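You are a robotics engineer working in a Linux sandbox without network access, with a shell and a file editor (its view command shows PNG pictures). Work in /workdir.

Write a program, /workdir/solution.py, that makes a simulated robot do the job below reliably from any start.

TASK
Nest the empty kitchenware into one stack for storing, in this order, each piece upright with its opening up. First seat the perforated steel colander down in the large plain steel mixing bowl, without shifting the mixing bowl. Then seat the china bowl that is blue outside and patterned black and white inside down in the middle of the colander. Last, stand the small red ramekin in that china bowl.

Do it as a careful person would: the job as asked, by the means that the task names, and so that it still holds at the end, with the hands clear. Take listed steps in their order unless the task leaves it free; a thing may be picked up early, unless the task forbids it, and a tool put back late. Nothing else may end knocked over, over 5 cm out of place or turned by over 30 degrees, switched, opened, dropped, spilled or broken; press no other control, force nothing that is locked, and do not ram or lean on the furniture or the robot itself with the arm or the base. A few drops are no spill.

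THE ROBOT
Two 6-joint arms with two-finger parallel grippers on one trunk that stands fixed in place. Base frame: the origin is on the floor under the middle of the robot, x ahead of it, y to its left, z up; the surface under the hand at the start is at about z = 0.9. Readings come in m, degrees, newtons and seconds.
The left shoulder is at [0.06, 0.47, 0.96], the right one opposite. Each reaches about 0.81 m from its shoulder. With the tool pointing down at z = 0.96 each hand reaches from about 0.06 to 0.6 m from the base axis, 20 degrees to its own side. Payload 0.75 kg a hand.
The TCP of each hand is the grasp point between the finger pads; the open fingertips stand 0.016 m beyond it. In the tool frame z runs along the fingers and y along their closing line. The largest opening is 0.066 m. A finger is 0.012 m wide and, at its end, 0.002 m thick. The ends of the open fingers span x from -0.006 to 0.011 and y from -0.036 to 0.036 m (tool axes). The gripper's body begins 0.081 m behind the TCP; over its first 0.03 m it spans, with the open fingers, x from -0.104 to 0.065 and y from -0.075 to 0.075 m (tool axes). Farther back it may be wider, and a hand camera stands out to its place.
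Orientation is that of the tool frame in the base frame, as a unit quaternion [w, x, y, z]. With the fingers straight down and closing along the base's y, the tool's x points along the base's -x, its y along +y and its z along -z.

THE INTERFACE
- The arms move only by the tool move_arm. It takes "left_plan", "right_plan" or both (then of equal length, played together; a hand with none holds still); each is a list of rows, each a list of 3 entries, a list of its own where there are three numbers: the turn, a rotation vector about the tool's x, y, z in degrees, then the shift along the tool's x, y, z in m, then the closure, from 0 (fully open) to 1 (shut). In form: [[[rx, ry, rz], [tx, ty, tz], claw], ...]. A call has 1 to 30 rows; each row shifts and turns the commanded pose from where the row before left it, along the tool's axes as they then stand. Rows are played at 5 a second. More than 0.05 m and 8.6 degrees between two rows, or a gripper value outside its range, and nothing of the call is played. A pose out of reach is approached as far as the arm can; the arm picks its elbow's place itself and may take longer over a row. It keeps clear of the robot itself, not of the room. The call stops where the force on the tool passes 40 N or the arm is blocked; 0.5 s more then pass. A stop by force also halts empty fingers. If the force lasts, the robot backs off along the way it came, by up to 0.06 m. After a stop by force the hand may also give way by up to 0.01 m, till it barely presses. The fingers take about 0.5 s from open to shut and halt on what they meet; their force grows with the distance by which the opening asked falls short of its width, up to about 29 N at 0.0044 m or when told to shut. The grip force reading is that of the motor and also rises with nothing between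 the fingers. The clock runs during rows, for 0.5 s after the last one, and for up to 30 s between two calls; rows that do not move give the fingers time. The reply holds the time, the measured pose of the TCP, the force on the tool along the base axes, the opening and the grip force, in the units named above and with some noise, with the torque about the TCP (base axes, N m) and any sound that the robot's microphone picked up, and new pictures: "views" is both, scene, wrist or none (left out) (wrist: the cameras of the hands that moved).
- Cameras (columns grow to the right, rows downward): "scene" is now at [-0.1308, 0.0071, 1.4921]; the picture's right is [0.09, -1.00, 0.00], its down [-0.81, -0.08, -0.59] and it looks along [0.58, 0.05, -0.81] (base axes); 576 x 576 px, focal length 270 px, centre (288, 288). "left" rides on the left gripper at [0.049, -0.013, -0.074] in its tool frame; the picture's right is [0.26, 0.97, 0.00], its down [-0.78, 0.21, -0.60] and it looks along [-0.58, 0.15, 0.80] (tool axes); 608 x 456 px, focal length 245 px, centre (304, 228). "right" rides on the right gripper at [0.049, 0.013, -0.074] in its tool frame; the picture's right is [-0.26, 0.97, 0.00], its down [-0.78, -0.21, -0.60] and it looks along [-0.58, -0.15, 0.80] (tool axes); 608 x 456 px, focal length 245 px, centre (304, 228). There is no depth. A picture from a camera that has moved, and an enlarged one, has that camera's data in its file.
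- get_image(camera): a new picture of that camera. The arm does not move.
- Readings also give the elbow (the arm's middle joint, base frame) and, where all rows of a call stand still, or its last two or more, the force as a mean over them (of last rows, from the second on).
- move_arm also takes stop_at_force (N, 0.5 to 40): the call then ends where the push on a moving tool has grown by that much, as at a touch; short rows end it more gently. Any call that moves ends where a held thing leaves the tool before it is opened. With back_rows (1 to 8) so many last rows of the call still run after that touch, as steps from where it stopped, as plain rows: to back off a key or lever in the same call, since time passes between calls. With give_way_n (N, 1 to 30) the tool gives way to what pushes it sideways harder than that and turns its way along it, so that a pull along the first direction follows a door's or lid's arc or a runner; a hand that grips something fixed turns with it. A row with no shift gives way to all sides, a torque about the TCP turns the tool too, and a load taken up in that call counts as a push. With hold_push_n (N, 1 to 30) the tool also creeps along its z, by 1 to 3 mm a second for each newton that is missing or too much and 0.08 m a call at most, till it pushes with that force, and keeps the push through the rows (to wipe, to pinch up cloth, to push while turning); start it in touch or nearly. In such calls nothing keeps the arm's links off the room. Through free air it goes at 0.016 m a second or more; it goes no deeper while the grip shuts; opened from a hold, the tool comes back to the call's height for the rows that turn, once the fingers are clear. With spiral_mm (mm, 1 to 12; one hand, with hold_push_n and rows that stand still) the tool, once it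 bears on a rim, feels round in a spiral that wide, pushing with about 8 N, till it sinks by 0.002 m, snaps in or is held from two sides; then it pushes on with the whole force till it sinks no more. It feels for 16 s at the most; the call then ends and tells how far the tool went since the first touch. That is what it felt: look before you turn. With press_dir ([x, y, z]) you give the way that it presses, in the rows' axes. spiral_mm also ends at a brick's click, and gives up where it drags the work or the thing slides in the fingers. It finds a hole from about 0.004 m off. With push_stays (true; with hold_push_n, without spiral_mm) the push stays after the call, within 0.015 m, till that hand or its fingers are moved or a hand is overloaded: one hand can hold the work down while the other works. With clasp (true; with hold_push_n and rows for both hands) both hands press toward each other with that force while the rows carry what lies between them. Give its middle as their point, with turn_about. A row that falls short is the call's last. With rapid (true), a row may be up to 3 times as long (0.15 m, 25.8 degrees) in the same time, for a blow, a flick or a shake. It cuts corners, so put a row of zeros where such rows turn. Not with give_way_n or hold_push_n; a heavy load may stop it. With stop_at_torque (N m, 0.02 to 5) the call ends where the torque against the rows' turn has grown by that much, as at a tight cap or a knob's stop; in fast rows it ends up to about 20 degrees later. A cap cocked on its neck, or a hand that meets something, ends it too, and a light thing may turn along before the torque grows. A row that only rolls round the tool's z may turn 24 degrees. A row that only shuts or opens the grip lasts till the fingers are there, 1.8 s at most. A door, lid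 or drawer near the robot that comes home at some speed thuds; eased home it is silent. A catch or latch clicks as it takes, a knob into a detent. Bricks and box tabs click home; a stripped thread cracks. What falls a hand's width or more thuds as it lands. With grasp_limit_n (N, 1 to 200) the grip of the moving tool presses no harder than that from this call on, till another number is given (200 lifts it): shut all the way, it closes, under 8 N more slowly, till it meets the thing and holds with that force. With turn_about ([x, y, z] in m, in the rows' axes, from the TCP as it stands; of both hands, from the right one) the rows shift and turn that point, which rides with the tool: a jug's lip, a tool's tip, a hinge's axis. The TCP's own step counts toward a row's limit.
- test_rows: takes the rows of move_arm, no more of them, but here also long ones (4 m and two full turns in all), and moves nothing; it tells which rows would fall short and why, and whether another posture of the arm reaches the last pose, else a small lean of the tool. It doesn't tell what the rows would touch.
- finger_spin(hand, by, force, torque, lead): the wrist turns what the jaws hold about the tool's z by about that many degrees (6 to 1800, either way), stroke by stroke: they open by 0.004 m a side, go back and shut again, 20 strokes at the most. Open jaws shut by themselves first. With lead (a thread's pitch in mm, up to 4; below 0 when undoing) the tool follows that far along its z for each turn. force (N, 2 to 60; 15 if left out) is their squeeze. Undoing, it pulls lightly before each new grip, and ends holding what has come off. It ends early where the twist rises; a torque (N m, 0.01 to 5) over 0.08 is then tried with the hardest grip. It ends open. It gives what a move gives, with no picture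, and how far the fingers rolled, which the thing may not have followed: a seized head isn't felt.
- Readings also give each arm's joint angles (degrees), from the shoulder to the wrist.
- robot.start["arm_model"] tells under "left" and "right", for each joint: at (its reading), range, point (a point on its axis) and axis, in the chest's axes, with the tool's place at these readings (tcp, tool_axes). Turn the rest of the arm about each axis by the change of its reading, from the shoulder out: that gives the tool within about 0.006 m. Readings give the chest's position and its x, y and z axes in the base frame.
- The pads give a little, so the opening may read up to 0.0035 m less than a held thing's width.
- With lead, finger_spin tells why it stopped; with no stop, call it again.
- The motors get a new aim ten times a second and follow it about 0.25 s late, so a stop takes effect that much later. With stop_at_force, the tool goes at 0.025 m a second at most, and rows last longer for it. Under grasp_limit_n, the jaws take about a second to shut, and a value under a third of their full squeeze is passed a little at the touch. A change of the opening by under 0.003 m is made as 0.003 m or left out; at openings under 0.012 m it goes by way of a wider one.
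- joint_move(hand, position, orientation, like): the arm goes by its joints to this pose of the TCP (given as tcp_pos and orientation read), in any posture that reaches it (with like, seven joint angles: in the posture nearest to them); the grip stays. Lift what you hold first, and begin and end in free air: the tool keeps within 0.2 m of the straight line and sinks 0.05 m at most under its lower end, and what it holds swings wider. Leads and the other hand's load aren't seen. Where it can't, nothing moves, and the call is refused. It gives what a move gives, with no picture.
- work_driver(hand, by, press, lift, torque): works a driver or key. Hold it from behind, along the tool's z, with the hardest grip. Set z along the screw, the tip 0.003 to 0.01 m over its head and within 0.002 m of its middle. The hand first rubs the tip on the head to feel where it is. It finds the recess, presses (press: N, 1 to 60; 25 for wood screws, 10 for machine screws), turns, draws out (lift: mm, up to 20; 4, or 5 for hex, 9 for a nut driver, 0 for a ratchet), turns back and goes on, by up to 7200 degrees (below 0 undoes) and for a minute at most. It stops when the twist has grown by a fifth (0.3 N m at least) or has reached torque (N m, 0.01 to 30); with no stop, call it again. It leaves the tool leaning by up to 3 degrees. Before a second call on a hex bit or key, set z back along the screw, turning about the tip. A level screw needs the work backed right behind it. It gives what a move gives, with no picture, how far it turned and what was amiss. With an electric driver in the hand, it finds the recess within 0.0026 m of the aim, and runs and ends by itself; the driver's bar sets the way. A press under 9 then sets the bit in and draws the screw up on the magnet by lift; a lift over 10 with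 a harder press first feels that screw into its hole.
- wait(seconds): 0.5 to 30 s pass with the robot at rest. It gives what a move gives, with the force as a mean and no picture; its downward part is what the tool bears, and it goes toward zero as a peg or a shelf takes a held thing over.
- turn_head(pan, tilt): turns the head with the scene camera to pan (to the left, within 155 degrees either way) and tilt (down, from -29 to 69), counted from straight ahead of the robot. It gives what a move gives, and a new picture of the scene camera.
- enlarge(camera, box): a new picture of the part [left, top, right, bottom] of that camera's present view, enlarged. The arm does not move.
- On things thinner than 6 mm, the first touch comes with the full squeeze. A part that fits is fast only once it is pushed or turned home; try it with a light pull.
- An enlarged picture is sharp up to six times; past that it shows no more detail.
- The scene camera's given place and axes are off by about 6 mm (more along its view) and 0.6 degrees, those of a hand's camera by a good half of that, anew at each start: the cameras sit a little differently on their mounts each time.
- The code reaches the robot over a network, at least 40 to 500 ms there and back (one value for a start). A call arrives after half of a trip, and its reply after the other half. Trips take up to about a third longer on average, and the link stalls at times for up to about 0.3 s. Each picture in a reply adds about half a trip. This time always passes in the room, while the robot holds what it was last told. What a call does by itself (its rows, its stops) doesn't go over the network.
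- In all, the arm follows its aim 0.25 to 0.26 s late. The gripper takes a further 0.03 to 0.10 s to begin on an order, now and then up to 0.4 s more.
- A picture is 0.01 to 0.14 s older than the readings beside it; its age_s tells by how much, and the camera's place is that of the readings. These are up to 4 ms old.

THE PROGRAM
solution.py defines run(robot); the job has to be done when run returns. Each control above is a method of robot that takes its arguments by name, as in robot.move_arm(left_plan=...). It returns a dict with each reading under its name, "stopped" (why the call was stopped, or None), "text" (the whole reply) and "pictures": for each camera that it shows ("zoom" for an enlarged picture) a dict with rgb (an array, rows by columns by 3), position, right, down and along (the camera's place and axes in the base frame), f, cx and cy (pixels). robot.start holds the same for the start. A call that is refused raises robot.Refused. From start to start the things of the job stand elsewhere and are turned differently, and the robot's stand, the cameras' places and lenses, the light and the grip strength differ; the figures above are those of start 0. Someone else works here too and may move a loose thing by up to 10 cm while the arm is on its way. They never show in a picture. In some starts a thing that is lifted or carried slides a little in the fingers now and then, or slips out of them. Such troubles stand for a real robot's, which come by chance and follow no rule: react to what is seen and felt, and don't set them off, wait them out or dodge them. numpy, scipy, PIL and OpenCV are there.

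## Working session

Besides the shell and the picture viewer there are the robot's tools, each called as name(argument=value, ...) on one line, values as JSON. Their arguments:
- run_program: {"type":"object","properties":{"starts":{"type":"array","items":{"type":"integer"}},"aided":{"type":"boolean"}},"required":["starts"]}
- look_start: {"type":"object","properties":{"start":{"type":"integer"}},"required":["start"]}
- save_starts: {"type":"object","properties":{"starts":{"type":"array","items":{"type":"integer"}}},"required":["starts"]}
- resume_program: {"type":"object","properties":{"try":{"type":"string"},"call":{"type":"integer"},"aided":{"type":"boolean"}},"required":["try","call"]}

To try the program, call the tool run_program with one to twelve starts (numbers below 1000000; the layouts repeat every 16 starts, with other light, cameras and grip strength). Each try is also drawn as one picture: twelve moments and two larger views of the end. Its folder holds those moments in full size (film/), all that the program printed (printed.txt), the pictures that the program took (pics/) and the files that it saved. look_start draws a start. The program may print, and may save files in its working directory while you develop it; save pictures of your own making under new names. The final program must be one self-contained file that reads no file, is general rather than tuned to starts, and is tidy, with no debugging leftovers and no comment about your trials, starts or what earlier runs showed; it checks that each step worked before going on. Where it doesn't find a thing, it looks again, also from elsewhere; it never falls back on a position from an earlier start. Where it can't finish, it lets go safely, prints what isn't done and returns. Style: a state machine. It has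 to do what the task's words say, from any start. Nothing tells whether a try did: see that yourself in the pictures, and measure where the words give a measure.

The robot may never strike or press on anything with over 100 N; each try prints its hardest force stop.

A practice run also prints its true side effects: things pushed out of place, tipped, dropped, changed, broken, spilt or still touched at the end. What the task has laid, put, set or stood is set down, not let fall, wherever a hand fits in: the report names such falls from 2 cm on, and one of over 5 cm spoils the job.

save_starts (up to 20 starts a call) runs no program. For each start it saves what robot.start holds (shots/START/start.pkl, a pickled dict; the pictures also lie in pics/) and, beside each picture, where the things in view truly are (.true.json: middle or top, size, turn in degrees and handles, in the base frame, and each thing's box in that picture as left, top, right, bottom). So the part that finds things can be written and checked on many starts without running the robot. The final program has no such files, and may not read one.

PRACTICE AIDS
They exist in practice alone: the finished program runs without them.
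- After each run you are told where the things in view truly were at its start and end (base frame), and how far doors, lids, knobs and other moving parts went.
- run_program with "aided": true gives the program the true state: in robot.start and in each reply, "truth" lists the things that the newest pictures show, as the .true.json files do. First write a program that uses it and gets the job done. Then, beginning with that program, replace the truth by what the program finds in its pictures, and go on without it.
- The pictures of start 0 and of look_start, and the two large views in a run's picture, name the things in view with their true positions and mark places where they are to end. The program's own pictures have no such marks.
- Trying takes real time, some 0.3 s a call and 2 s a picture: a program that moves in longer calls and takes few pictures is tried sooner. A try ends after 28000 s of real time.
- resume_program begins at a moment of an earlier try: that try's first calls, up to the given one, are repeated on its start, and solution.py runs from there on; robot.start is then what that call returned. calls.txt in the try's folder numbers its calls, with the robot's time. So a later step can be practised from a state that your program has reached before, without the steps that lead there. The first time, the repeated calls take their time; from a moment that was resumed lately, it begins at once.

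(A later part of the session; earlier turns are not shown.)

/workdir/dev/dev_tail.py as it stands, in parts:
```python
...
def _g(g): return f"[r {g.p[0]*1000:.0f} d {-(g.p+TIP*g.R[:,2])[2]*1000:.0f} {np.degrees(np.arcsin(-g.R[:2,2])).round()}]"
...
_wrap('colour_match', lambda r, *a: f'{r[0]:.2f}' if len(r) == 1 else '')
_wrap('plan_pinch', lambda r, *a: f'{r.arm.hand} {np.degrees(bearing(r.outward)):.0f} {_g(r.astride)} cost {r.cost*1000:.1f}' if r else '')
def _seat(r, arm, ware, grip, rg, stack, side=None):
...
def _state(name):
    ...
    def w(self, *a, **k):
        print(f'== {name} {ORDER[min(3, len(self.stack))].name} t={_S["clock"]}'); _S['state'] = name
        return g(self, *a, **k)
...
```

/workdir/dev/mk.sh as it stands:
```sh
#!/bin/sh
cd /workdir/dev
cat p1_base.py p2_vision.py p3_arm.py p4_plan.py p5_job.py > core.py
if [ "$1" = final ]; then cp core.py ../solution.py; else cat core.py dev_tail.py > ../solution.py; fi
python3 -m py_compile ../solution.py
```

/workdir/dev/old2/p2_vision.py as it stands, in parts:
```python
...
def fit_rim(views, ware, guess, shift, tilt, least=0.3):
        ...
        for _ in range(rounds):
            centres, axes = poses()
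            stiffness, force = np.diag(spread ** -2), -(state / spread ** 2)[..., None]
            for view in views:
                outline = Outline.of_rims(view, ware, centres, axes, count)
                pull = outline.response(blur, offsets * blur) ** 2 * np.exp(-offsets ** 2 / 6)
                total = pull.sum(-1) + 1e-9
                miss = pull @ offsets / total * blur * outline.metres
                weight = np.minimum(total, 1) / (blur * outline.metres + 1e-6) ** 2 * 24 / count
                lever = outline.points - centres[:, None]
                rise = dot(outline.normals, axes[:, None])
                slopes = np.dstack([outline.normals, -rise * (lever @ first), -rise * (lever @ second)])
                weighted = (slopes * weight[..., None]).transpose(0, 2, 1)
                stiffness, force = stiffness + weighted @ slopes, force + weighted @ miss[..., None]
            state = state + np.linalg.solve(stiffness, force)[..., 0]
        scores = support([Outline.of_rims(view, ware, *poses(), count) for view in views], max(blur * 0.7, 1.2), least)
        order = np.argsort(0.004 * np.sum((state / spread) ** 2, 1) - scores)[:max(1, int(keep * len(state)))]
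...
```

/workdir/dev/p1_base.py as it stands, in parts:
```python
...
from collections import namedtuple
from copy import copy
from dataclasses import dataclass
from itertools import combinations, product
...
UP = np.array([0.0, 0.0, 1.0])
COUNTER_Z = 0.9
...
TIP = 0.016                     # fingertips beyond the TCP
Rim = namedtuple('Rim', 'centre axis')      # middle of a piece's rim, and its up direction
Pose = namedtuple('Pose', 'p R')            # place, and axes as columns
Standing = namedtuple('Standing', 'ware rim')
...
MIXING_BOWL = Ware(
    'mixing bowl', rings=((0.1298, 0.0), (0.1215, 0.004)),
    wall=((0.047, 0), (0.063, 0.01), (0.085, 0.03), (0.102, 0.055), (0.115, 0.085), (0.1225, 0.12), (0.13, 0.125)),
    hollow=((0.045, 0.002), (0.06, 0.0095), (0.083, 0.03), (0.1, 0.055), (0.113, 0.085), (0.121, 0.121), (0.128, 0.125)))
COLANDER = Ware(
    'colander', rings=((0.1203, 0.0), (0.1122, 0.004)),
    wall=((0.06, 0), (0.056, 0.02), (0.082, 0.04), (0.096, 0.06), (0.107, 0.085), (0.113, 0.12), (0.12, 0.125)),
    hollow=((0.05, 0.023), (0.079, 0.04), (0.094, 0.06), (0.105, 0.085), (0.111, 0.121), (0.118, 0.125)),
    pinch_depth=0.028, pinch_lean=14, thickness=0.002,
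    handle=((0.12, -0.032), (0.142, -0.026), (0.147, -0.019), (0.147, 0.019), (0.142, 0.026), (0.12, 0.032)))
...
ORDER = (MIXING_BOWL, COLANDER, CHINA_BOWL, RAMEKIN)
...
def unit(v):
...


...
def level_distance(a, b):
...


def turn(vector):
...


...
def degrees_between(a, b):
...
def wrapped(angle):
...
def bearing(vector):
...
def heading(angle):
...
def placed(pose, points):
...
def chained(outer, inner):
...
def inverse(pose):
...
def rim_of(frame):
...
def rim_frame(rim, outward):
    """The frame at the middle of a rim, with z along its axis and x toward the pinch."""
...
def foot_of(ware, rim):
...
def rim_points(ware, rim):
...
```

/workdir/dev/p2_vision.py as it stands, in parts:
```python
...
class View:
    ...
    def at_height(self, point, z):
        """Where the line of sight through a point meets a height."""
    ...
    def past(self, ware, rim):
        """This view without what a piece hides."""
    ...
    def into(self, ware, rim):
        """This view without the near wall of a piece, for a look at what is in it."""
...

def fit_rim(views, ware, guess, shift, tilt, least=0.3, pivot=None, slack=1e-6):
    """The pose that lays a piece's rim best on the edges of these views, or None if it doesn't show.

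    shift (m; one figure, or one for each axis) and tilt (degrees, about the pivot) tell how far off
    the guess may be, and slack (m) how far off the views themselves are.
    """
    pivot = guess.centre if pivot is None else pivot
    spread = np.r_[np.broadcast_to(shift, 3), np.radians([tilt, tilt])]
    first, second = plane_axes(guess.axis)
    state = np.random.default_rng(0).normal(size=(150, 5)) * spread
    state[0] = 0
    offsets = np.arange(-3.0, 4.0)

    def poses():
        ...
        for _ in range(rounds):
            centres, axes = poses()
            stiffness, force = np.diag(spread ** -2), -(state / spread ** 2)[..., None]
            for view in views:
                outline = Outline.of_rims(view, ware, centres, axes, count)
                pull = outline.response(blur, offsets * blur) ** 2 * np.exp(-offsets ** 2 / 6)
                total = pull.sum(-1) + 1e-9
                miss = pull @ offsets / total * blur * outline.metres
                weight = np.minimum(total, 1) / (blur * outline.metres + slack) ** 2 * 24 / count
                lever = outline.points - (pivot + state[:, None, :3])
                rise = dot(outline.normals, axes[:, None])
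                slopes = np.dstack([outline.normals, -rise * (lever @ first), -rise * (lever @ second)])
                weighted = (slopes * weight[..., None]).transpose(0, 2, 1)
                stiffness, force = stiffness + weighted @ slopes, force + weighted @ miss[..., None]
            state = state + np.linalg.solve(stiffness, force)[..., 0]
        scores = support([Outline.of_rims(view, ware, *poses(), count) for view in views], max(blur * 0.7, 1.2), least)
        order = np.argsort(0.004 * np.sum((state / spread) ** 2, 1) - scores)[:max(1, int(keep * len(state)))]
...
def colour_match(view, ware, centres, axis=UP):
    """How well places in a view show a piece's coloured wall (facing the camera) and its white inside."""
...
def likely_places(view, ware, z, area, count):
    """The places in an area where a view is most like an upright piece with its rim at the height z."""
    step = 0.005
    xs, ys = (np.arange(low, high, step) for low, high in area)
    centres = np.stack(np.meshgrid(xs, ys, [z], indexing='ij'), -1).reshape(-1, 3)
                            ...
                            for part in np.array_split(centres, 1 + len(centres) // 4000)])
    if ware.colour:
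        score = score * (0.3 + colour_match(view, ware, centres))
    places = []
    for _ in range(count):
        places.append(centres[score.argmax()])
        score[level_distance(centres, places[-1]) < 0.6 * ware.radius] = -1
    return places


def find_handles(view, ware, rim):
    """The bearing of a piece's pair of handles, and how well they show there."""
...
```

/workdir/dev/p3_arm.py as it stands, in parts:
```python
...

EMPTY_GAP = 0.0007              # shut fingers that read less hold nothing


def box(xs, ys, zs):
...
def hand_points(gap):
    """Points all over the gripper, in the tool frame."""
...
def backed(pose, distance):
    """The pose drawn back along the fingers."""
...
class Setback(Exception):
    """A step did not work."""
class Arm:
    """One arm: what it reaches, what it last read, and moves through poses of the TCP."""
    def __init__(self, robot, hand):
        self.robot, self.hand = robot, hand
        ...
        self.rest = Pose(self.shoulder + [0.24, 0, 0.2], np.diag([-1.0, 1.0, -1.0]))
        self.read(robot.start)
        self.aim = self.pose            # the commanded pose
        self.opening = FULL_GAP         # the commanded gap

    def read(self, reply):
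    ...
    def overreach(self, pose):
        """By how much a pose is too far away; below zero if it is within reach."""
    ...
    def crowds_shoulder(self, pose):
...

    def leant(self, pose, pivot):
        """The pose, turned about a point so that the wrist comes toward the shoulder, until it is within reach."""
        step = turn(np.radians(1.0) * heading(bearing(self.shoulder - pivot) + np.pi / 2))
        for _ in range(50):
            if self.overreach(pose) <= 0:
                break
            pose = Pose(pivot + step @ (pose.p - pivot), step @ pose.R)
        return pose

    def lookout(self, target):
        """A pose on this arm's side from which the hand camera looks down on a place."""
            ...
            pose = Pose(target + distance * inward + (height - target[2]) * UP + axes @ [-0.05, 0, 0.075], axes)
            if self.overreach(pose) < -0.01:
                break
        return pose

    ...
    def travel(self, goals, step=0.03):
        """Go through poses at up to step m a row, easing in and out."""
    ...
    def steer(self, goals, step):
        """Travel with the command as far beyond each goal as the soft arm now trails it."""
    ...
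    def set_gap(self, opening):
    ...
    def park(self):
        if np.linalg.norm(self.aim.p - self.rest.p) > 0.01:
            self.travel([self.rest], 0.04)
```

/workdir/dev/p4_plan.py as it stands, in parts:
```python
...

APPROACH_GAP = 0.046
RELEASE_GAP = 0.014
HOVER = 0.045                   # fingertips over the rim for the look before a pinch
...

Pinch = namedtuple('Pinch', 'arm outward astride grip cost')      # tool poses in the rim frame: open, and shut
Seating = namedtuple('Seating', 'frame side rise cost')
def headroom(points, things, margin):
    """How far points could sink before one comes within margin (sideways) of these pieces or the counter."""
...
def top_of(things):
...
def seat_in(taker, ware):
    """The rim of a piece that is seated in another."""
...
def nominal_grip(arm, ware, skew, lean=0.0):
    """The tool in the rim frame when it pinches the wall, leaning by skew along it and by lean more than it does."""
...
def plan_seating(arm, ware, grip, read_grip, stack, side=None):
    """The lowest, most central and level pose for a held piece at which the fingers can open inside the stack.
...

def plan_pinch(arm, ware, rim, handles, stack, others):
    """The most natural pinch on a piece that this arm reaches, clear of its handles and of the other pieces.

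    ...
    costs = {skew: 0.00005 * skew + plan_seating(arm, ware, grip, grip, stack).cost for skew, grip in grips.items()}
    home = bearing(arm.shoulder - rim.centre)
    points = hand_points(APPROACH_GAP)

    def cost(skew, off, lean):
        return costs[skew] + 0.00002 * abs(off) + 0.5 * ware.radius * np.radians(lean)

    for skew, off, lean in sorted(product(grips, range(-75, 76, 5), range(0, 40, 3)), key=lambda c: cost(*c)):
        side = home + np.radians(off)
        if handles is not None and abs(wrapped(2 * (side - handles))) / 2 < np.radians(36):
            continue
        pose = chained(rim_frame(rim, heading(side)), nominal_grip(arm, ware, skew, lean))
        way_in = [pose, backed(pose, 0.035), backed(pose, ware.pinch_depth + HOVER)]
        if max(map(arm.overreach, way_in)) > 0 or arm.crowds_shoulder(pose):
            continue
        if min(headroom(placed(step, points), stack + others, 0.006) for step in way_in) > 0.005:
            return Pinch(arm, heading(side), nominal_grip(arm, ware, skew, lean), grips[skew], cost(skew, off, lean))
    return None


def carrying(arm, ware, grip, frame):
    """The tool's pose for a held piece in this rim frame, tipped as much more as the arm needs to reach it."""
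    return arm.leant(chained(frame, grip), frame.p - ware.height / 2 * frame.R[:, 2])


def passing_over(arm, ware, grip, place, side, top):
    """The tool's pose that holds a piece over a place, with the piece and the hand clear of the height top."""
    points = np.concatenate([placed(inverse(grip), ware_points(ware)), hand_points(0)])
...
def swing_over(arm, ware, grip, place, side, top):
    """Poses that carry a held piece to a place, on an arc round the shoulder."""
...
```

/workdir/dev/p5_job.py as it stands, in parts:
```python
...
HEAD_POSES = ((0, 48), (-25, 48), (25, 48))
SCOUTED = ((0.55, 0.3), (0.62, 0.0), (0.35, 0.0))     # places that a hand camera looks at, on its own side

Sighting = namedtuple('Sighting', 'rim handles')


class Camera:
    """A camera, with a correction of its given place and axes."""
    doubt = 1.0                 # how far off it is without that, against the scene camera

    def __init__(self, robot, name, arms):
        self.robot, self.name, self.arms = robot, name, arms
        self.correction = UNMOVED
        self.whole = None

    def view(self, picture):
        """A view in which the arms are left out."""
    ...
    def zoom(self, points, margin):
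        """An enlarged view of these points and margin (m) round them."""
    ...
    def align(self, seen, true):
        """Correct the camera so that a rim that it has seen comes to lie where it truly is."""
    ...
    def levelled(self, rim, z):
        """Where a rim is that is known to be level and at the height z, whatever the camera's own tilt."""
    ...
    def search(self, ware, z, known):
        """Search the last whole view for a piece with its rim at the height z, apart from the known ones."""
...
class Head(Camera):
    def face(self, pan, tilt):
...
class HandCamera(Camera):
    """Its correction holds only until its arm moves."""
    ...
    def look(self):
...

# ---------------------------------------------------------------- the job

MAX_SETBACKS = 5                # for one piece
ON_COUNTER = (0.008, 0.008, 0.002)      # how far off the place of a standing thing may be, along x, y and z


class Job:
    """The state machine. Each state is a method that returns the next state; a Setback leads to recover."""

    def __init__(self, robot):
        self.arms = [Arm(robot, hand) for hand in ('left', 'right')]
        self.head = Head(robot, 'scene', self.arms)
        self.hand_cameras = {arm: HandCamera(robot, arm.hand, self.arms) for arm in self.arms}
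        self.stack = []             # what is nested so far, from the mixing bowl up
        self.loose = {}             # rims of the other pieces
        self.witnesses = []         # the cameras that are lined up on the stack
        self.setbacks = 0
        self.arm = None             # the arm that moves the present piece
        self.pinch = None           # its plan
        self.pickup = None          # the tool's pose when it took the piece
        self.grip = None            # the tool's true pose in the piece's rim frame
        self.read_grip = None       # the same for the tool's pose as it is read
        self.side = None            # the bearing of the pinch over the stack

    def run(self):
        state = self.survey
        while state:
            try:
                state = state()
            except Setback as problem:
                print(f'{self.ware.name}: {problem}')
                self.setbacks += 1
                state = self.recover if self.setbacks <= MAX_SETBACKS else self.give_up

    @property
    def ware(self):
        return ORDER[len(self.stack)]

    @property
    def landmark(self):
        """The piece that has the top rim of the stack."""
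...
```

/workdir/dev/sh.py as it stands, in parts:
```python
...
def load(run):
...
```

```bash
cd /workdir/dev && python3 - <<'E'
s=open('p2_vision.py').read()
s=s.replace(", pivot=None, slack=1e-6):",", pivot=None):")
s=s.replace('''    shift (m; one figure, or one for each axis) and tilt (degrees, about the pivot) tell how far off
    the guess may be, and slack (m) how far off the views themselves are.
''','''    shift (m; one figure, or one for each axis) and tilt (degrees, about the pivot) tell how far off the guess may be.
''')
s=s.replace("(blur * outline.metres + slack)","(blur * outline.metres + 1e-6)")
open('p2_vision.py','w').write(s)

s=open('p3_arm.py').read()
s=s.replace('''EMPTY_GAP = 0.0007              # shut fingers that read less hold nothing
''','''EMPTY_GAP = 0.0007              # shut fingers that read less hold nothing
EASE = 0.015                    # reach kept in hand where it can be: a straight arm reads its friction as a large force
''')
s=s.replace('''        self.read(robot.start)
        self.aim = self.pose            # the commanded pose
''','''        self.rest_joints = list(robot.start[hand + '_joint angles'])
        self.read(robot.start)
        self.aim = self.pose            # the commanded pose
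        self.aim_known = True           # after a stop it is only guessed
''')
s=s.replace('''    def leant(self, pose, pivot):
        """The pose, turned about a point so that the wrist comes toward the shoulder, until it is within reach."""
        step = turn(np.radians(1.0) * heading(bearing(self.shoulder - pivot) + np.pi / 2))
        for _ in range(50):
            if self.overreach(pose) <= 0:
''','''    def leant(self, pose, pivot, ease=EASE):
        """The pose, turned about a point so that the wrist comes toward the shoulder, until it is within reach."""
        step = turn(np.radians(1.0) * heading(bearing(self.shoulder - pivot) + np.pi / 2))
        for _ in range(50):
            if self.overreach(pose) <= -ease:
''')
s=s.replace("            if self.overreach(pose) < -0.01:\n","            if self.overreach(pose) < -EASE:\n")
s=s.replace('''                self.aim = self.pose
                raise Setback(f'a move was stopped''','''                if self.overreach(self.pose) > -2 * EASE:
                    self.span -= EASE / 2
                self.aim, self.aim_known = self.pose, False
                raise Setback(f'a move was stopped''')
s=s.replace('''        if np.linalg.norm(self.aim.p - self.rest.p) > 0.01:
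            self.travel([self.rest], 0.04)
''','''        if np.linalg.norm(self.aim.p - self.rest.p) > 0.01:
            self.travel([self.rest], 0.04)
        if not self.aim_known:
            with suppress(self.robot.Refused):
                self.read(self.robot.joint_move(hand=self.hand, position=self.rest.p.tolist(),
                                                orientation=[0.0, 0.0, 1.0, 0.0], like=self.rest_joints))
                self.aim, self.aim_known = self.rest, True
''')
open('p3_arm.py','w').write(s)

s=open('p1_base.py').read()
s=s.replace("from copy import copy\n","from contextlib import suppress\nfrom copy import copy\n")
open('p1_base.py','w').write(s)

s=open('p4_plan.py').read()
s=s.replace('''APPROACH_GAP = 0.046
''','''APPROACH_GAPS = (0.046, 0.03, 0.018)        # the widest that there is room for
''')
s=s.replace("Pinch = namedtuple('Pinch', 'arm outward astride grip cost')      # tool poses in the rim frame: open, and shut",
"Pinch = namedtuple('Pinch', 'arm outward gap astride grip cost')      # astride and grip: tool poses in the rim frame")
a=s.index("    home = bearing(arm.shoulder - rim.centre)\n    points = hand_points(APPROACH_GAP)")
b=s.index("def carrying")
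s=s[:a]+'''    home = bearing(arm.shoulder - rim.centre)
    options = []
    for skew, lean in product(grips, range(0, 40, 3)):
        astride = nominal_grip(arm, ware, skew, lean)
        for off in range(-75, 76, 5):
            side = home + np.radians(off)
            if handles is not None and abs(wrapped(2 * (side - handles))) / 2 < np.radians(36):
                continue
            pose = chained(rim_frame(rim, heading(side)), astride)
            way_in = [pose, backed(pose, 0.035), backed(pose, ware.pinch_depth + HOVER)]
            over = max(map(arm.overreach, way_in))
            if over < 0 and not arm.crowds_shoulder(pose):
                cost = costs[skew] + 0.00002 * abs(off) + 0.5 * ware.radius * np.radians(lean) + 0.3 * max(0, over + EASE)
                options.append((Pinch(arm, heading(side), None, astride, grips[skew], cost), way_in))
    options.sort(key=lambda option: option[0].cost)
    for gap in APPROACH_GAPS:
        points = hand_points(gap)
        for pinch, way_in in options:
            if pinch.cost > options[0][0].cost + 0.02:
                break
            if all(headroom(placed(step, points), stack + others, gap / 8) > 0.005 for step in way_in):
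                return pinch._replace(gap=gap, cost=pinch.cost + 0.5 * (APPROACH_GAPS[0] - gap))
    return None


'''+s[b:]
s=s.replace('''def carrying(arm, ware, grip, frame):
    """The tool's pose for a held piece in this rim frame, tipped as much more as the arm needs to reach it."""
    return arm.leant(chained(frame, grip), frame.p - ware.height / 2 * frame.R[:, 2])
''','''def carrying(arm, ware, grip, frame, ease=EASE):
    """The tool's pose for a held piece in this rim frame, tipped as much more as the arm needs to reach it."""
    return arm.leant(chained(frame, grip), frame.p - ware.height / 2 * frame.R[:, 2], ease)
''')
open('p4_plan.py','w').write(s)

s=open('p5_job.py').read()
head=s[:s.index("# ---------------------------------------------------------------- the job")]
head=head.replace('''        if ware.colour:
            return Sighting(rim, None) if colour_match(view, ware, rim.centre[None], rim.axis)[0] > 0.2 else None
        handles, strength = find_handles(view, COLANDER, rim)
        if (strength > 0.2) != bool(ware.handle):
            return None
        return Sighting(rim, handles if ware.handle else None)
''','''        if ware.colour and colour_match(view, ware, rim.centre[None], rim.axis)[0] < 0.2:
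            return None
        return told_by_handles(view, ware, rim)
''')
head=head.replace('''Sighting = namedtuple('Sighting', 'rim handles')

''','''Sighting = namedtuple('Sighting', 'rim handles')


def told_by_handles(view, ware, rim):
    """A sighting of this piece, or None if it is the other steel one: only the colander has handles."""
    if ware.colour:
        return Sighting(rim, None)
    handles, strength = find_handles(view, COLANDER, rim)
    if (strength > 0.2) != bool(ware.handle):
        return None
    return Sighting(rim, handles if ware.handle else None)

''')
job='''# ---------------------------------------------------------------- the job

MAX_SETBACKS = 7                # for one piece
ON_COUNTER = (0.008, 0.008, 0.002)      # how far off the place of a standing thing may be, along x, y and z
TOUCHDOWN = 0.005               # a piece this near its seat is let go


class Job:
    """The state machine. Each state is a method that returns the next state; a Setback leads to recover."""

    def __init__(self, robot):
        self.arms = [Arm(robot, hand) for hand in ('left', 'right')]
        self.head = Head(robot, 'scene', self.arms)
        self.hand_cameras = {arm: HandCamera(robot, arm.hand, self.arms) for arm in self.arms}
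        self.stack = []             # what is nested so far, from the mixing bowl up
        self.witnesses = []         # the cameras that are lined up on the stack
        self.setbacks = 0
        self.ware = MIXING_BOWL     # the piece whose turn it is
        self.rim = None             # where it was found
        self.arm = None             # the arm that moves it
        self.pinch = None           # the plan for taking it
        self.pickup = None          # the tool's pose when it took the piece
        self.grip = None            # the tool's true pose in the piece's rim frame
        self.read_grip = None       # the same for the tool's pose as it is read
        self.side = None            # the bearing of the pinch over the stack

    def run(self):
        state = self.survey
        while state and self.setbacks <= MAX_SETBACKS + 3:
            try:
                state = state()
            except Setback as problem:
                print(f'{self.ware.name}: {problem}')
                self.setbacks += 1
                state = self.recover if self.setbacks <= MAX_SETBACKS else self.give_up
        left = [ware.name for ware in ORDER[max(1, len(self.stack)):]]
        print(f'Not done: nesting the {", the ".join(left)}.' if left else 'All pieces are nested.')

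    @property
    def landmark(self):
        """The piece that has the top rim of the stack."""
        return self.stack[:2][-1]

    @property
    def seat(self):
        return seat_in(self.stack[-1], self.ware)

    # ------------------------------------------------------------ looking

    def look_round(self, ware, z, known):
        """Look from the head for an upright piece with its rim at the height z."""
        for pan, tilt in HEAD_POSES:
            self.head.face(pan, tilt)
            sighting = self.head.search(ware, z, known)
            if sighting:
                return sighting._replace(rim=Rim(self.head.whole.at_height(sighting.rim.centre, z), UP))
        return None

    def scout(self, ware, z, known):
        """Look for it with the cameras of the free hands; a Setback if they don't see it either."""
        for arm in [arm for arm in reversed(self.arms) if not arm.holding]:
            camera = self.hand_cameras[arm]
            for x, y in SCOUTED:
                arm.travel([arm.lookout(np.array([x, arm.sign * y, z]))], 0.04)
                camera.look()
                sighting = camera.search(ware, z, known)
                if sighting:
                    break
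            arm.park()
            if sighting:
                return sighting._replace(rim=camera.levelled(sighting.rim, z))
        raise Setback(f'the {ware.name} is not to be seen')

    def find(self, ware, z):
        return (self.look_round(ware, z, []) or self.scout(ware, z, [])).rim

    def look_into_stack(self):
        """The present piece, if it lies in the stack already."""
        self.head.face(*HEAD_POSES[0])
        self.witnesses = [self.head]
        views = self.stack_views(self.seat)
        rim = self.fit_in_stack(views, self.seat, 0.008, 4.0)
        if rim and np.linalg.norm(rim.centre - self.seat.centre) < 0.06 and rim.centre[2] > self.seat.centre[2] - 0.015:
            return told_by_handles(views[0], self.ware, rim)
        return None

    def landmark_from_head(self):
        ware, rim = self.landmark
        self.head.face(*HEAD_POSES[0])
        return fit_rim([self.head.zoom(rim_points(ware, rim), 0.03)], ware, rim, ON_COUNTER, 1.0)

    def shift_stack(self, rim):
        """Take note of where the landmark now is."""
        shift = (rim.centre - self.landmark.rim.centre) * [1, 1, 0]
        self.stack = [Standing(ware, Rim(old.centre + shift, old.axis)) for ware, old in self.stack]

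    def stack_views(self, rim):
        """Close views of the stack and of the present piece about this pose."""
        points = np.concatenate([rim_points(*self.landmark), rim_points(self.ware, rim)])
        return [camera.zoom(points, 0.025) for camera in self.witnesses]

    def fit_in_stack(self, views, guess, shift, tilt):
        """The present piece, over or in the stack; searched for more widely if it isn't near the guess."""
        views = [view.into(*self.landmark) for view in views]
        return fit_rim(views, self.ware, guess, shift, tilt) or fit_rim(views, self.ware, guess, 0.025, 14.0)

    def fit_landmark(self, views, rim, tilt):
        """The landmark, as it shows past the present piece."""
        return fit_rim([view.past(self.ware, rim) for view in views], *self.landmark, ON_COUNTER, tilt, least=0.15)

    def is_seated(self, rim):
        """Whether the present piece is upright and down in the middle; judged more mildly after repeated tries."""
        tilt, miss = (9, 0.015) if self.setbacks < 3 else (15, 0.025)
        off = foot_of(self.ware, rim) - foot_of(self.ware, self.seat)
        return degrees_between(rim.axis, UP) < tilt and np.linalg.norm(off) < miss

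    # ------------------------------------------------------------ holding

    def grip_on(self, rim):
        pose = self.arm.pose
        return chained(inverse(rim_frame(rim, pose.p - rim.centre)), pose)

    def held_frame(self, grip):
        return chained(self.arm.pose, inverse(grip))

    def check_hold(self):
        if not self.arm.holding:
            raise Setback('it is not in the fingers')

    def feel(self):
        """Measure with the hand camera how the piece sits in the fingers; it mostly pivots about the pinch."""
        self.check_hold()
        view, frame = self.hand_cameras[self.arm].look(), self.held_frame(self.pinch.grip)
        pivot = frame.p + self.ware.radius * frame.R[:, 0]
        for shift, tilt in ((0.003, 6.0), (0.008, 14.0)):
            rim = fit_rim([view], self.ware, rim_of(frame), shift, tilt, least=0.1, pivot=pivot)
            if rim:
                change = chained(inverse(self.grip), self.grip_on(rim))
                self.grip, self.read_grip = chained(self.grip, change), chained(self.read_grip, change)
                return

    def raise_piece(self):
        """Take the held piece straight up until it is higher than the stack."""
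        arm, ware, start = self.arm, self.ware, self.held_frame(self.read_grip)
        middle, side = start.p - ware.height / 2 * start.R[:, 2], bearing(start.R[:, 0])
        bottom, top = foot_of(ware, rim_of(start))[2], top_of(self.stack)
        heights = np.linspace(min(bottom, top), top, 4)
        arm.travel([passing_over(arm, ware, self.read_grip, middle, side, z) for z in heights], 0.014)

    def swing_to(self, place, side):
        self.arm.travel(swing_over(self.arm, self.ware, self.read_grip, place, side, top_of(self.stack)), 0.022)

    def take_back(self):
        """Bring the held piece up and back to over the place where it was taken."""
        self.raise_piece()
        home = chained(self.pickup, inverse(self.read_grip))
        self.swing_to(home.p, bearing(home.R[:, 0]))

    def let_go(self):
        """Open the fingers a little, draw them off the rim and take the hand away."""
        arm = self.arm
        if arm.opening < RELEASE_GAP:
            arm.set_gap(RELEASE_GAP)
        start = arm.pose
        rise = top_of(self.stack) + 0.1 - start.p[2]
        if rise > 0:
            way = unit(UP - start.R[:, 2])
            poses = [Pose(start.p + distance * way, start.R) for distance in (0.02, 0.04, max(0.06, rise))]
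            poses = [arm.leant(pose, pose.p + TIP * pose.R[:, 2], ease) for pose, ease in zip(poses, (0, 0, EASE))]
            arm.steer(poses[:2], 0.008)
            arm.travel(poses[2:], 0.02)
        arm.park()

    def park(self):
        for arm in self.arms:
            arm.park()

    # ------------------------------------------------------------ states

    def survey(self):
        """Find the mixing bowl, and level the scene camera on it."""
        self.park()
        z = COUNTER_Z + MIXING_BOWL.height
        guess = self.find(MIXING_BOWL, z)
        seen = fit_rim([self.head.zoom(rim_points(MIXING_BOWL, guess), 0.03)], MIXING_BOWL, guess, 0.016, 2.0)
        if not seen:
            raise Setback('it does not show from the head')
        self.stack = [Standing(MIXING_BOWL, self.head.levelled(seen, z))]
        self.head.align(seen, self.landmark.rim)
        return self.next_piece

    def next_piece(self):
        self.park()
        if len(self.stack) == len(ORDER):
            return None
        if self.ware is not ORDER[len(self.stack)]:
            self.ware, self.setbacks = ORDER[len(self.stack)], 0
        return self.locate

    def locate(self):
        """Find the piece, and choose the hand and the pinch for it."""
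        ware, z = self.ware, COUNTER_Z + self.ware.height
        self.rim, handles = (self.look_round(ware, z, self.stack) or self.look_into_stack()
                             or self.scout(ware, z, self.stack))
        if self.is_seated(self.rim):
            return self.inspect
        pinches = [plan_pinch(arm, ware, self.rim, handles, self.stack, []) for arm in self.arms]
        if not any(pinches):
            raise Setback('no hand reaches it')
        self.pinch = min(filter(None, pinches), key=lambda pinch: pinch.cost)
        self.arm = self.pinch.arm
        return self.sight_stack

    def sight_stack(self):
        """Line up the scene camera and the camera of the free hand on the stack."""
        seen = self.landmark_from_head()
        if not seen:
            print('The stack is not where it was.')
            self.shift_stack(self.find(self.landmark.ware, self.landmark.rim.centre[2]))
            seen = self.landmark_from_head()
        if seen:
            self.shift_stack(seen)
        self.witnesses = [self.head]
        ware, rim = self.landmark
        free_arm, = (arm for arm in self.arms if arm is not self.arm)
        free_arm.travel([free_arm.lookout(rim.centre)], 0.04)
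        camera = self.hand_cameras[free_arm]
        seen = fit_rim([camera.look()], ware, rim, 0.025, 3.0)
        seen = seen and fit_rim([camera.zoom(rim_points(ware, seen), 0.03)], ware, seen, 0.008, 2.0)
        if seen:
            camera.align(seen, rim)
            self.witnesses.append(camera)
        return self.carry if self.arm.holding else self.approach

    def pinch_pose(self, rim):
        return chained(rim_frame(rim, self.pinch.outward), self.pinch.astride)

    def approach(self):
        arm = self.arm
        hover = backed(self.pinch_pose(self.rim), self.ware.pinch_depth + HOVER)
        above = hover.p + max(0.03, top_of(self.stack) + 0.1 - hover.p[2]) * UP
        arm.opening = self.pinch.gap
        arm.travel([arm.leant(Pose(above, hover.R), above), hover])
        return self.close_in

    def close_in(self):
        """Find the rim with the hand camera and put the fingers astride it."""
        arm, ware = self.arm, self.ware
        rim = fit_rim([self.hand_cameras[arm].look()], ware, self.rim, 0.014, 3.5)
        if not rim or np.linalg.norm(rim.centre - self.rim.centre) > 0.035:
            raise Setback('it is not where it was')
        goal = self.pinch_pose(rim)
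        arm.steer([backed(goal, ware.pinch_depth + 0.015), backed(goal, 0.008)], 0.012)
        arm.steer([goal], 0.006)
        if np.linalg.norm(arm.pose.p - goal.p) > 0.012:
            raise Setback('the fingers did not get round its rim')
        self.grip = self.pinch.grip
        self.read_grip = Pose(self.grip.p + (rim.centre - self.rim.centre) * UP, self.grip.R)
        return self.grasp

    def grasp(self):
        self.pickup = self.arm.pose
        self.arm.set_gap(0.0)
        self.check_hold()
        return self.lift

    def lift(self):
        self.raise_piece()
        self.feel()
        return self.carry

    def carry(self):
        self.side = plan_seating(self.arm, self.ware, self.grip, self.read_grip, self.stack).side
        self.swing_to(self.seat.centre, self.side)
        self.feel()
        return self.lower

    def lower(self):
        """Lower the piece in ever shorter steps, measuring it and the stack after each, until it is down."""
        arm, ware = self.arm, self.ware
        error = None                # the tool's true pose, in the frame of the one that is read
        landings = 0
        for _ in range(14):
            self.check_hold()
            guess = rim_of(self.held_frame(self.read_grip))
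            views = self.stack_views(guess)
            rim = self.fit_in_stack(views, guess, 0.006 if error else 0.014, 3.0)
            if not rim:
                raise Setback('it does not show over the stack')
            self.read_grip = self.grip_on(rim)
            error = error or chained(inverse(self.read_grip), self.grip)
            self.grip = chained(self.read_grip, error)
            seen = self.fit_landmark(views, rim, 0.5)
            if not seen and foot_of(ware, rim)[2] > top_of(self.stack):
                raise Setback('the stack does not show under it')
            nudged = seen and level_distance(seen.centre, self.landmark.rim.centre) > 0.002
            if nudged:
                self.shift_stack(seen)
            seating = plan_seating(arm, ware, self.grip, self.read_grip, self.stack, self.side)
            height = foot_of(ware, rim)[2] - foot_of(ware, rim_of(seating.frame))[2]
            if height < (0.009 if nudged else TOUCHDOWN) or landings == 3:
                break
            landings += height < 0.011
            left = 0.43 * height if height >= 0.011 else 0.002
            aim = Pose(seating.frame.p + left * UP, seating.frame.R)
            arm.steer([carrying(arm, ware, self.read_grip, aim, min(EASE, left / 4))], np.clip(height / 8, 0.004, 0.014))
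        if height + seating.rise > 0.04:
            raise Setback('it does not go down into the stack')
        return self.release

    def release(self):
        self.let_go()
        return self.inspect

    def inspect(self):
        """Check that the piece is seated, and see how the stack has settled under it."""
        views = self.stack_views(self.seat)
        rim = self.fit_in_stack(views, self.seat, 0.008, 4.0)
        if not rim:
            raise Setback('it does not show in the stack')
        seen = self.fit_landmark(views, rim, 2.0)
        if seen:
            self.shift_stack(seen)
            if self.landmark.ware is COLANDER:
                self.stack[1] = Standing(COLANDER, seen)
        if not self.is_seated(rim):
            raise Setback('it sits crooked in the stack')
        self.stack.append(Standing(self.ware, rim))
        return self.next_piece

    def recover(self):
        if not self.stack:
            return self.survey
        if self.arm and self.arm.holding:
            self.take_back()
            self.feel()
            return self.sight_stack
        if self.arm:
            self.let_go()
        return self.next_piece

    def give_up(self):
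        """Set down what is held where it was taken, and take the hands away."""
        if self.arm and self.arm.holding:
            self.take_back()
            with suppress(Setback):
                self.arm.steer([Pose(self.pickup.p + 0.02 * UP, self.pickup.R)], 0.014)
                self.arm.steer([self.pickup], 0.004)
        if self.arm:
            self.let_go()
        self.park()
        return None


def run(robot):
    Job(robot).run()
'''
open('p5_job.py','w').write(head+job)
s=open('dev_tail.py').read()
s=s.replace("f'{r.arm.hand} {np.degrees(bearing(r.outward)):.0f} {_g(r.astride)} cost","f'{r.arm.hand} {np.degrees(bearing(r.outward)):.0f} {_g(r.astride)} gap {r.gap} cost")
s=s.replace("{ORDER[min(3, len(self.stack))].name}","{self.ware.name}")
open('dev_tail.py','w').write(s)
E
./mk.sh; cat t8.py; python3 -c "
import pickle; s=pickle.load(open('/workdir/shots/0/start.pkl','rb')); print(list(s.keys()))"
```

```text
from tools import *
import time, types
from core import *
W={'colander':COLANDER,'steel mixing bowl':MIXING_BOWL,'serving bowl':CHINA_BOWL,'ramekin':RAMEKIN}
np.set_printoptions(precision=1)
print(len(hand_points(.014)))
for i in range(16):
    s=pickle.load(open(f'/workdir/shots/{i}/start.pkl','rb'))
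    T={W[t['name']]:t for t in json.load(open(f'/workdir/shots/{i}/pics/000_scene.true.json'))['things'] if t['name'] in W}
    rob=types.SimpleNamespace(start=s); arms=[Arm(rob,h) for h in('left','right')]
    rim={w:Rim(np.array(T[w]['centre'])+[0,0,w.height/2],UP) for w in ORDER}
    stack=[Standing(MIXING_BOWL,rim[MIXING_BOWL])]; out=[]; t0=time.time()
    for k in (1,2,3):
        w=ORDER[k]; others=[Standing(o,rim[o]) for o in ORDER[k+1:]]
        ps=[p for p in (plan_pinch(a,w,rim[w],np.radians(T[w]['yaw']) if k==1 else None,stack,others) for a in arms) if p]
        p=min(ps,key=lambda p:p.cost); g=p.grip; arm=p.arm
        st=plan_seating(arm,w,g,g,stack); st=plan_seating(arm,w,g,g,stack,st.side)
        seat=seat_in(stack[-1],w); d=foot_of(w,rim_of(st.frame))-foot_of(w,seat)
        fr=chained(passing_over(arm,w,g,seat.centre,st.side,top_of(stack)),inverse(g))
        f0=chained(passing_over(arm,w,g,rim[w].centre,bearing(p.outward),top_of(stack)),inverse(g))
        out.append(f"{arm.hand[0]} off {np.degrees(wrapped(bearing(p.outward)-bearing(arm.shoulder-rim[w].centre))):3.0f} lean {np.degrees(np.arcsin(-p.astride.R[0,2])):2.0f} skew {np.degrees(np.arcsin(-p.grip.R[1,2])):3.0f} side {np.degrees(wrapped(st.side-bearing(arm.shoulder-seat.centre))):3.0f} tip {np.degrees(np.arcsin(st.frame.R[2,0])):2.0f} dr {d@heading(st.side)*1000:2.0f} dz {d[2]*1000:2.0f} top {degrees_between(f0.R[:,2],UP):2.0f}/{degrees_between(fr.R[:,2],UP):2.0f}")
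        stack.append(Standing(w,seat))
    print(f'{i:2d}',' | '.join(out),round(time.time()-t0,1))
    if 0:
        for a in arms: l=a.lookout(stack[1].rim.centre); print('    ',a.hand,l.p*1000,a.wrist(l)*1000,round(a.overreach(l),3),l.R[:,2],l.R[:,0])
['stopped', 'text', 'clock', 'left_tcp_pos', 'left_orientation', 'left_force', 'left_torque', 'left_finger_gap', 'left_grasp_force', 'left_joint angles', 'left_elbow', 'right_tcp_pos', 'right_orientation', 'right_force', 'right_torque', 'right_finger_gap', 'right_grasp_force', 'right_joint angles', 'right_elbow', 'chest position', 'chest axes', 'head pan, tilt', 'pictures', 'arm_model']
```

```bash
cd /workdir/dev && python3 - <<'E'
s=open('p4_plan.py').read()
s=s.replace("def plan_pinch(arm, ware, rim, handles, stack, others):","def plan_pinch(arm, ware, rim, handles, stack):")
s=s.replace("clear of its handles and of the other pieces.","clear of its handles and of the stack.")
s=s.replace("stack + others, gap / 8","stack, gap / 8")
open('p4_plan.py','w').write(s)
s=open('p5_job.py').read()
s=s.replace("handles, self.stack, []) for arm","handles, self.stack) for arm")
open('p5_job.py','w').write(s)
s=open('t8.py').read()
s=s.replace(",stack,others)",",stack)")
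open('t8.py','w').write(s)
E
./mk.sh; python3 t8.py
```

```text
1629
 0 l off   0 lean 14 skew  -0 side   0 tip  3 dr  0 dz  3 top  0/ 0 | r off   0 lean 16 skew  -0 side   0 tip  8 dr  0 dz  6 top  0/ 8 | r off -10 lean  4 skew  18 side -40 tip -2 dr  0 dz  1 top 18/19 2.1
 1 l off   0 lean 14 skew  -0 side   0 tip  3 dr  0 dz  3 top  0/11 | r off -25 lean 16 skew  -0 side   0 tip  8 dr  0 dz  6 top  0/ 0 | r off   0 lean  4 skew  -0 side   0 tip  0 dr  0 dz  0 top  5/ 0 1.9
 2 l off   0 lean 14 skew  -0 side   0 tip  3 dr  0 dz  3 top  0/ 3 | r off   0 lean 15 skew  18 side -20 tip  9 dr  0 dz  9 top  0/10 | r off -25 lean 29 skew  18 side -40 tip -6 dr -2 dz  7 top 44/26 1.9
 3 l off   0 lean 14 skew  -0 side   0 tip  3 dr  0 dz  3 top  0/15 | r off -15 lean 16 skew  -0 side   0 tip  8 dr  0 dz  6 top  0/ 0 | r off   0 lean  4 skew  -0 side   0 tip  0 dr  0 dz  0 top 14/ 0 1.9
 4 l off -15 lean 14 skew  -0 side   0 tip  3 dr  0 dz  3 top  0/ 0 | r off   0 lean 16 skew  -0 side   0 tip  8 dr  0 dz  6 top  0/ 7 | r off -40 lean  4 skew  18 side -40 tip -2 dr  0 dz  1 top 19/18 2.1
 5 l off   0 lean 14 skew  -0 side   0 tip  3 dr  0 dz  3 top  0/ 4 | r off   0 lean 16 skew  -0 side   0 tip  8 dr  0 dz  6 top  0/ 0 | r off   0 lean  4 skew  -0 side   0 tip  0 dr  0 dz  0 top 15/18 2.0
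 6 l off   0 lean 14 skew  -0 side   0 tip  3 dr  0 dz  3 top  0/18 | r off   0 lean 16 skew  -0 side   0 tip  8 dr  0 dz  6 top  0/ 0 | r off -10 lean 13 skew   9 side   0 tip  0 dr  0 dz  0 top 27/ 0 1.9
 7 l off   0 lean 12 skew -27 side  30 tip  4 dr  0 dz  4 top  0/15 | r off   0 lean 16 skew  -0 side   0 tip  8 dr  0 dz  6 top  0/ 0 | r off   0 lean 10 skew  -0 side   0 tip  0 dr  0 dz  0 top 24/ 0 2.0
 8 l off   0 lean 14 skew  -0 side   0 tip  3 dr  0 dz  3 top  0/11 | r off   0 lean 16 skew  -0 side   0 tip  8 dr  0 dz  6 top  0/ 0 | r off -15 lean 10 skew   9 side   0 tip  0 dr  0 dz  0 top 24/ 9 1.9
 9 l off   0 lean 14 skew  -0 side   0 tip  3 dr  0 dz  3 top  0/ 4 | r off -20 lean 16 skew  -0 side   0 tip  8 dr  0 dz  6 top  0/ 0 | r off   0 lean 19 skew  -0 side   0 tip  0 dr  0 dz  0 top 34/18 1.9
10 l off   0 lean 14 skew  -0 side   0 tip  3 dr  0 dz  3 top  0/13 | r off -25 lean 16 skew  -0 side   0 tip  8 dr  0 dz  6 top  0/ 0 | r off -15 lean 13 skew   9 side   0 tip  0 dr  0 dz  0 top 27/ 0 1.9
11 l off   0 lean 14 skew  -0 side   0 tip  3 dr  0 dz  3 top  0/ 4 | r off   0 lean 16 skew  -0 side   0 tip  8 dr  0 dz  6 top  0/ 0 | r off -15 lean  4 skew   9 side -10 tip  0 dr  0 dz  0 top 18/16 2.0
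12 l off   0 lean 14 skew  -0 side   0 tip  3 dr  0 dz  3 top  0/ 9 | r off   0 lean 16 skew  -0 side   0 tip  8 dr  0 dz  6 top  0/ 6 | r off -25 lean 15 skew  18 side -40 tip -2 dr  0 dz  1 top 31/17 2.0
13 l off   0 lean 14 skew  -0 side   0 tip  3 dr  0 dz  3 top  0/ 4 | r off   0 lean 16 skew  -0 side   0 tip  8 dr  0 dz  6 top  0/ 0 | r off   0 lean  4 skew  -0 side   0 tip  0 dr  0 dz  0 top 11/18 2.0
14 l off   0 lean 14 skew  -0 side   0 tip  3 dr  0 dz  3 top  0/14 | r off   0 lean 15 skew  18 side -20 tip 10 dr  0 dz  8 top  0/ 9 | r off -40 lean  7 skew  18 side -40 tip -4 dr  0 dz  4 top 22/24 2.0
15 l off   0 lean 14 skew  -0 side   0 tip  3 dr  0 dz  3 top  0/11 | r off -30 lean 16 skew  -0 side   0 tip  8 dr  0 dz  6 top  0/ 0 | r off   0 lean  4 skew  -0 side   0 tip  0 dr  0 dz  0 top  0/ 9 2.0
```

```bash
cd /workdir/dev && grep "plan_pinch" /workdir/runs/006_start2/dev.txt; cat > summ.py <<'E'
"""summ.py RUN...: one line for each aided try"""
import sys, glob, pickle, re, numpy as np
N=['steel mixing bowl','colander','serving bowl','ramekin']
for a in sys.argv[1:]:
    for d in sorted(glob.glob(f'/workdir/runs/{int(a):03d}_start*'),key=lambda s:int(s.split('start')[1])):
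        st=int(d.split('start')[1])
        try: L=pickle.load(open(d+'/log.pkl','rb'))['log']
        except Exception as e: print(st,'no log'); continue
        T={}; hist=[]; F=0; drops=[]; rel=None; shifts=[]; m0=None
        for x in L:
            if x['cams']:
                for t in x.get('truth') or []: T[t['name']]=t
            if m0 is None and N[0] in T: m0=np.array(T[N[0]]['centre'])
            if x['call']=='move_arm':
                h='left' if 'left_plan' in x['kw'] else 'right'; F=max(F,np.linalg.norm(x[h+'_force']))
            hist.append({k:(np.array(v['centre']),v['tilt']) for k,v in T.items() if k in N})
        txt=open(d+'/dev.txt').read().split('\n'); n=0; out=[]; pend=None
        for l in txt:
            m=re.match(r'   #(\d+)',l)
            if m:
                n=int(m.group(1))
                if pend and pend[2] and 'fit' in l:
                    k=pend[0]; a_,b_=hist[pend[1]][k],hist[n][k]
                    out.append(f"{k[:3]} drop {(a_[0][2]-b_[0][2])*1000:.0f} t{a_[1]}>{b_[1]} m{np.linalg.norm((hist[n][N[0]][0]-m0)[:2])*1000:.0f}"); pend=None
            if l.startswith('== release'):
                pend=[{'col':N[1],'chi':N[2],'ram':N[3]}[l.split()[2][:3]],n,False]
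            if l.startswith('== inspect') and pend: pend[2]=True
        e=hist[-1]
        off=' '.join(f"{np.linalg.norm((e[N[k]][0]-e[N[k-1]][0])[:2])*1000:.0f}/{e[N[k]][0][2]*1000:.0f}/{e[N[k]][1]}" for k in(1,2,3))
        clock=[x['clock'] for x in L if 'clock' in x][-1]
        print(f"{st}({st%16}) t={clock:.0f} F={F:.0f} | {' | '.join(out)} || {off}")
        for l in txt:
            if l and l[0] not in ' =' and l!='All pieces are nested.': print('      ',l[:200])
E
python3 summ.py 6
```

```text
      plan_pinch left 161 [r 111 d 28 [14. -0.]] cost 3.7
      plan_pinch left 148 [r 91 d 21 [ 49. -18.]] cost 39.9
      plan_pinch right -147 [r 89 d 24 [14. 27.]] cost 19.2
      plan_pinch right 164 [r 44 d 16 [19. 27.]] cost 46.9
0(0) t=164 F=37 | col drop 4 t4>3 m0 | ser drop 4 t7>1 m4 | ram drop 6 t8>1 m4 || 0/974/1 3/971/1 1/963/1
       china bowl: it is not where it was
2(2) t=147 F=36 | col drop 2 t2>3 m1 | ser drop 16 t12>3 m8 | ram drop 21 t3>3 m8 || 1/974/3 6/971/3 1/962/3
7(7) t=228 F=38 | col drop 6 t3>3 m9 | ser drop 12 t11>2 m8 | ram drop 1 t0>2 m8 || 0/974/2 5/971/2 1/963/2
       colander: it is not where it was
```

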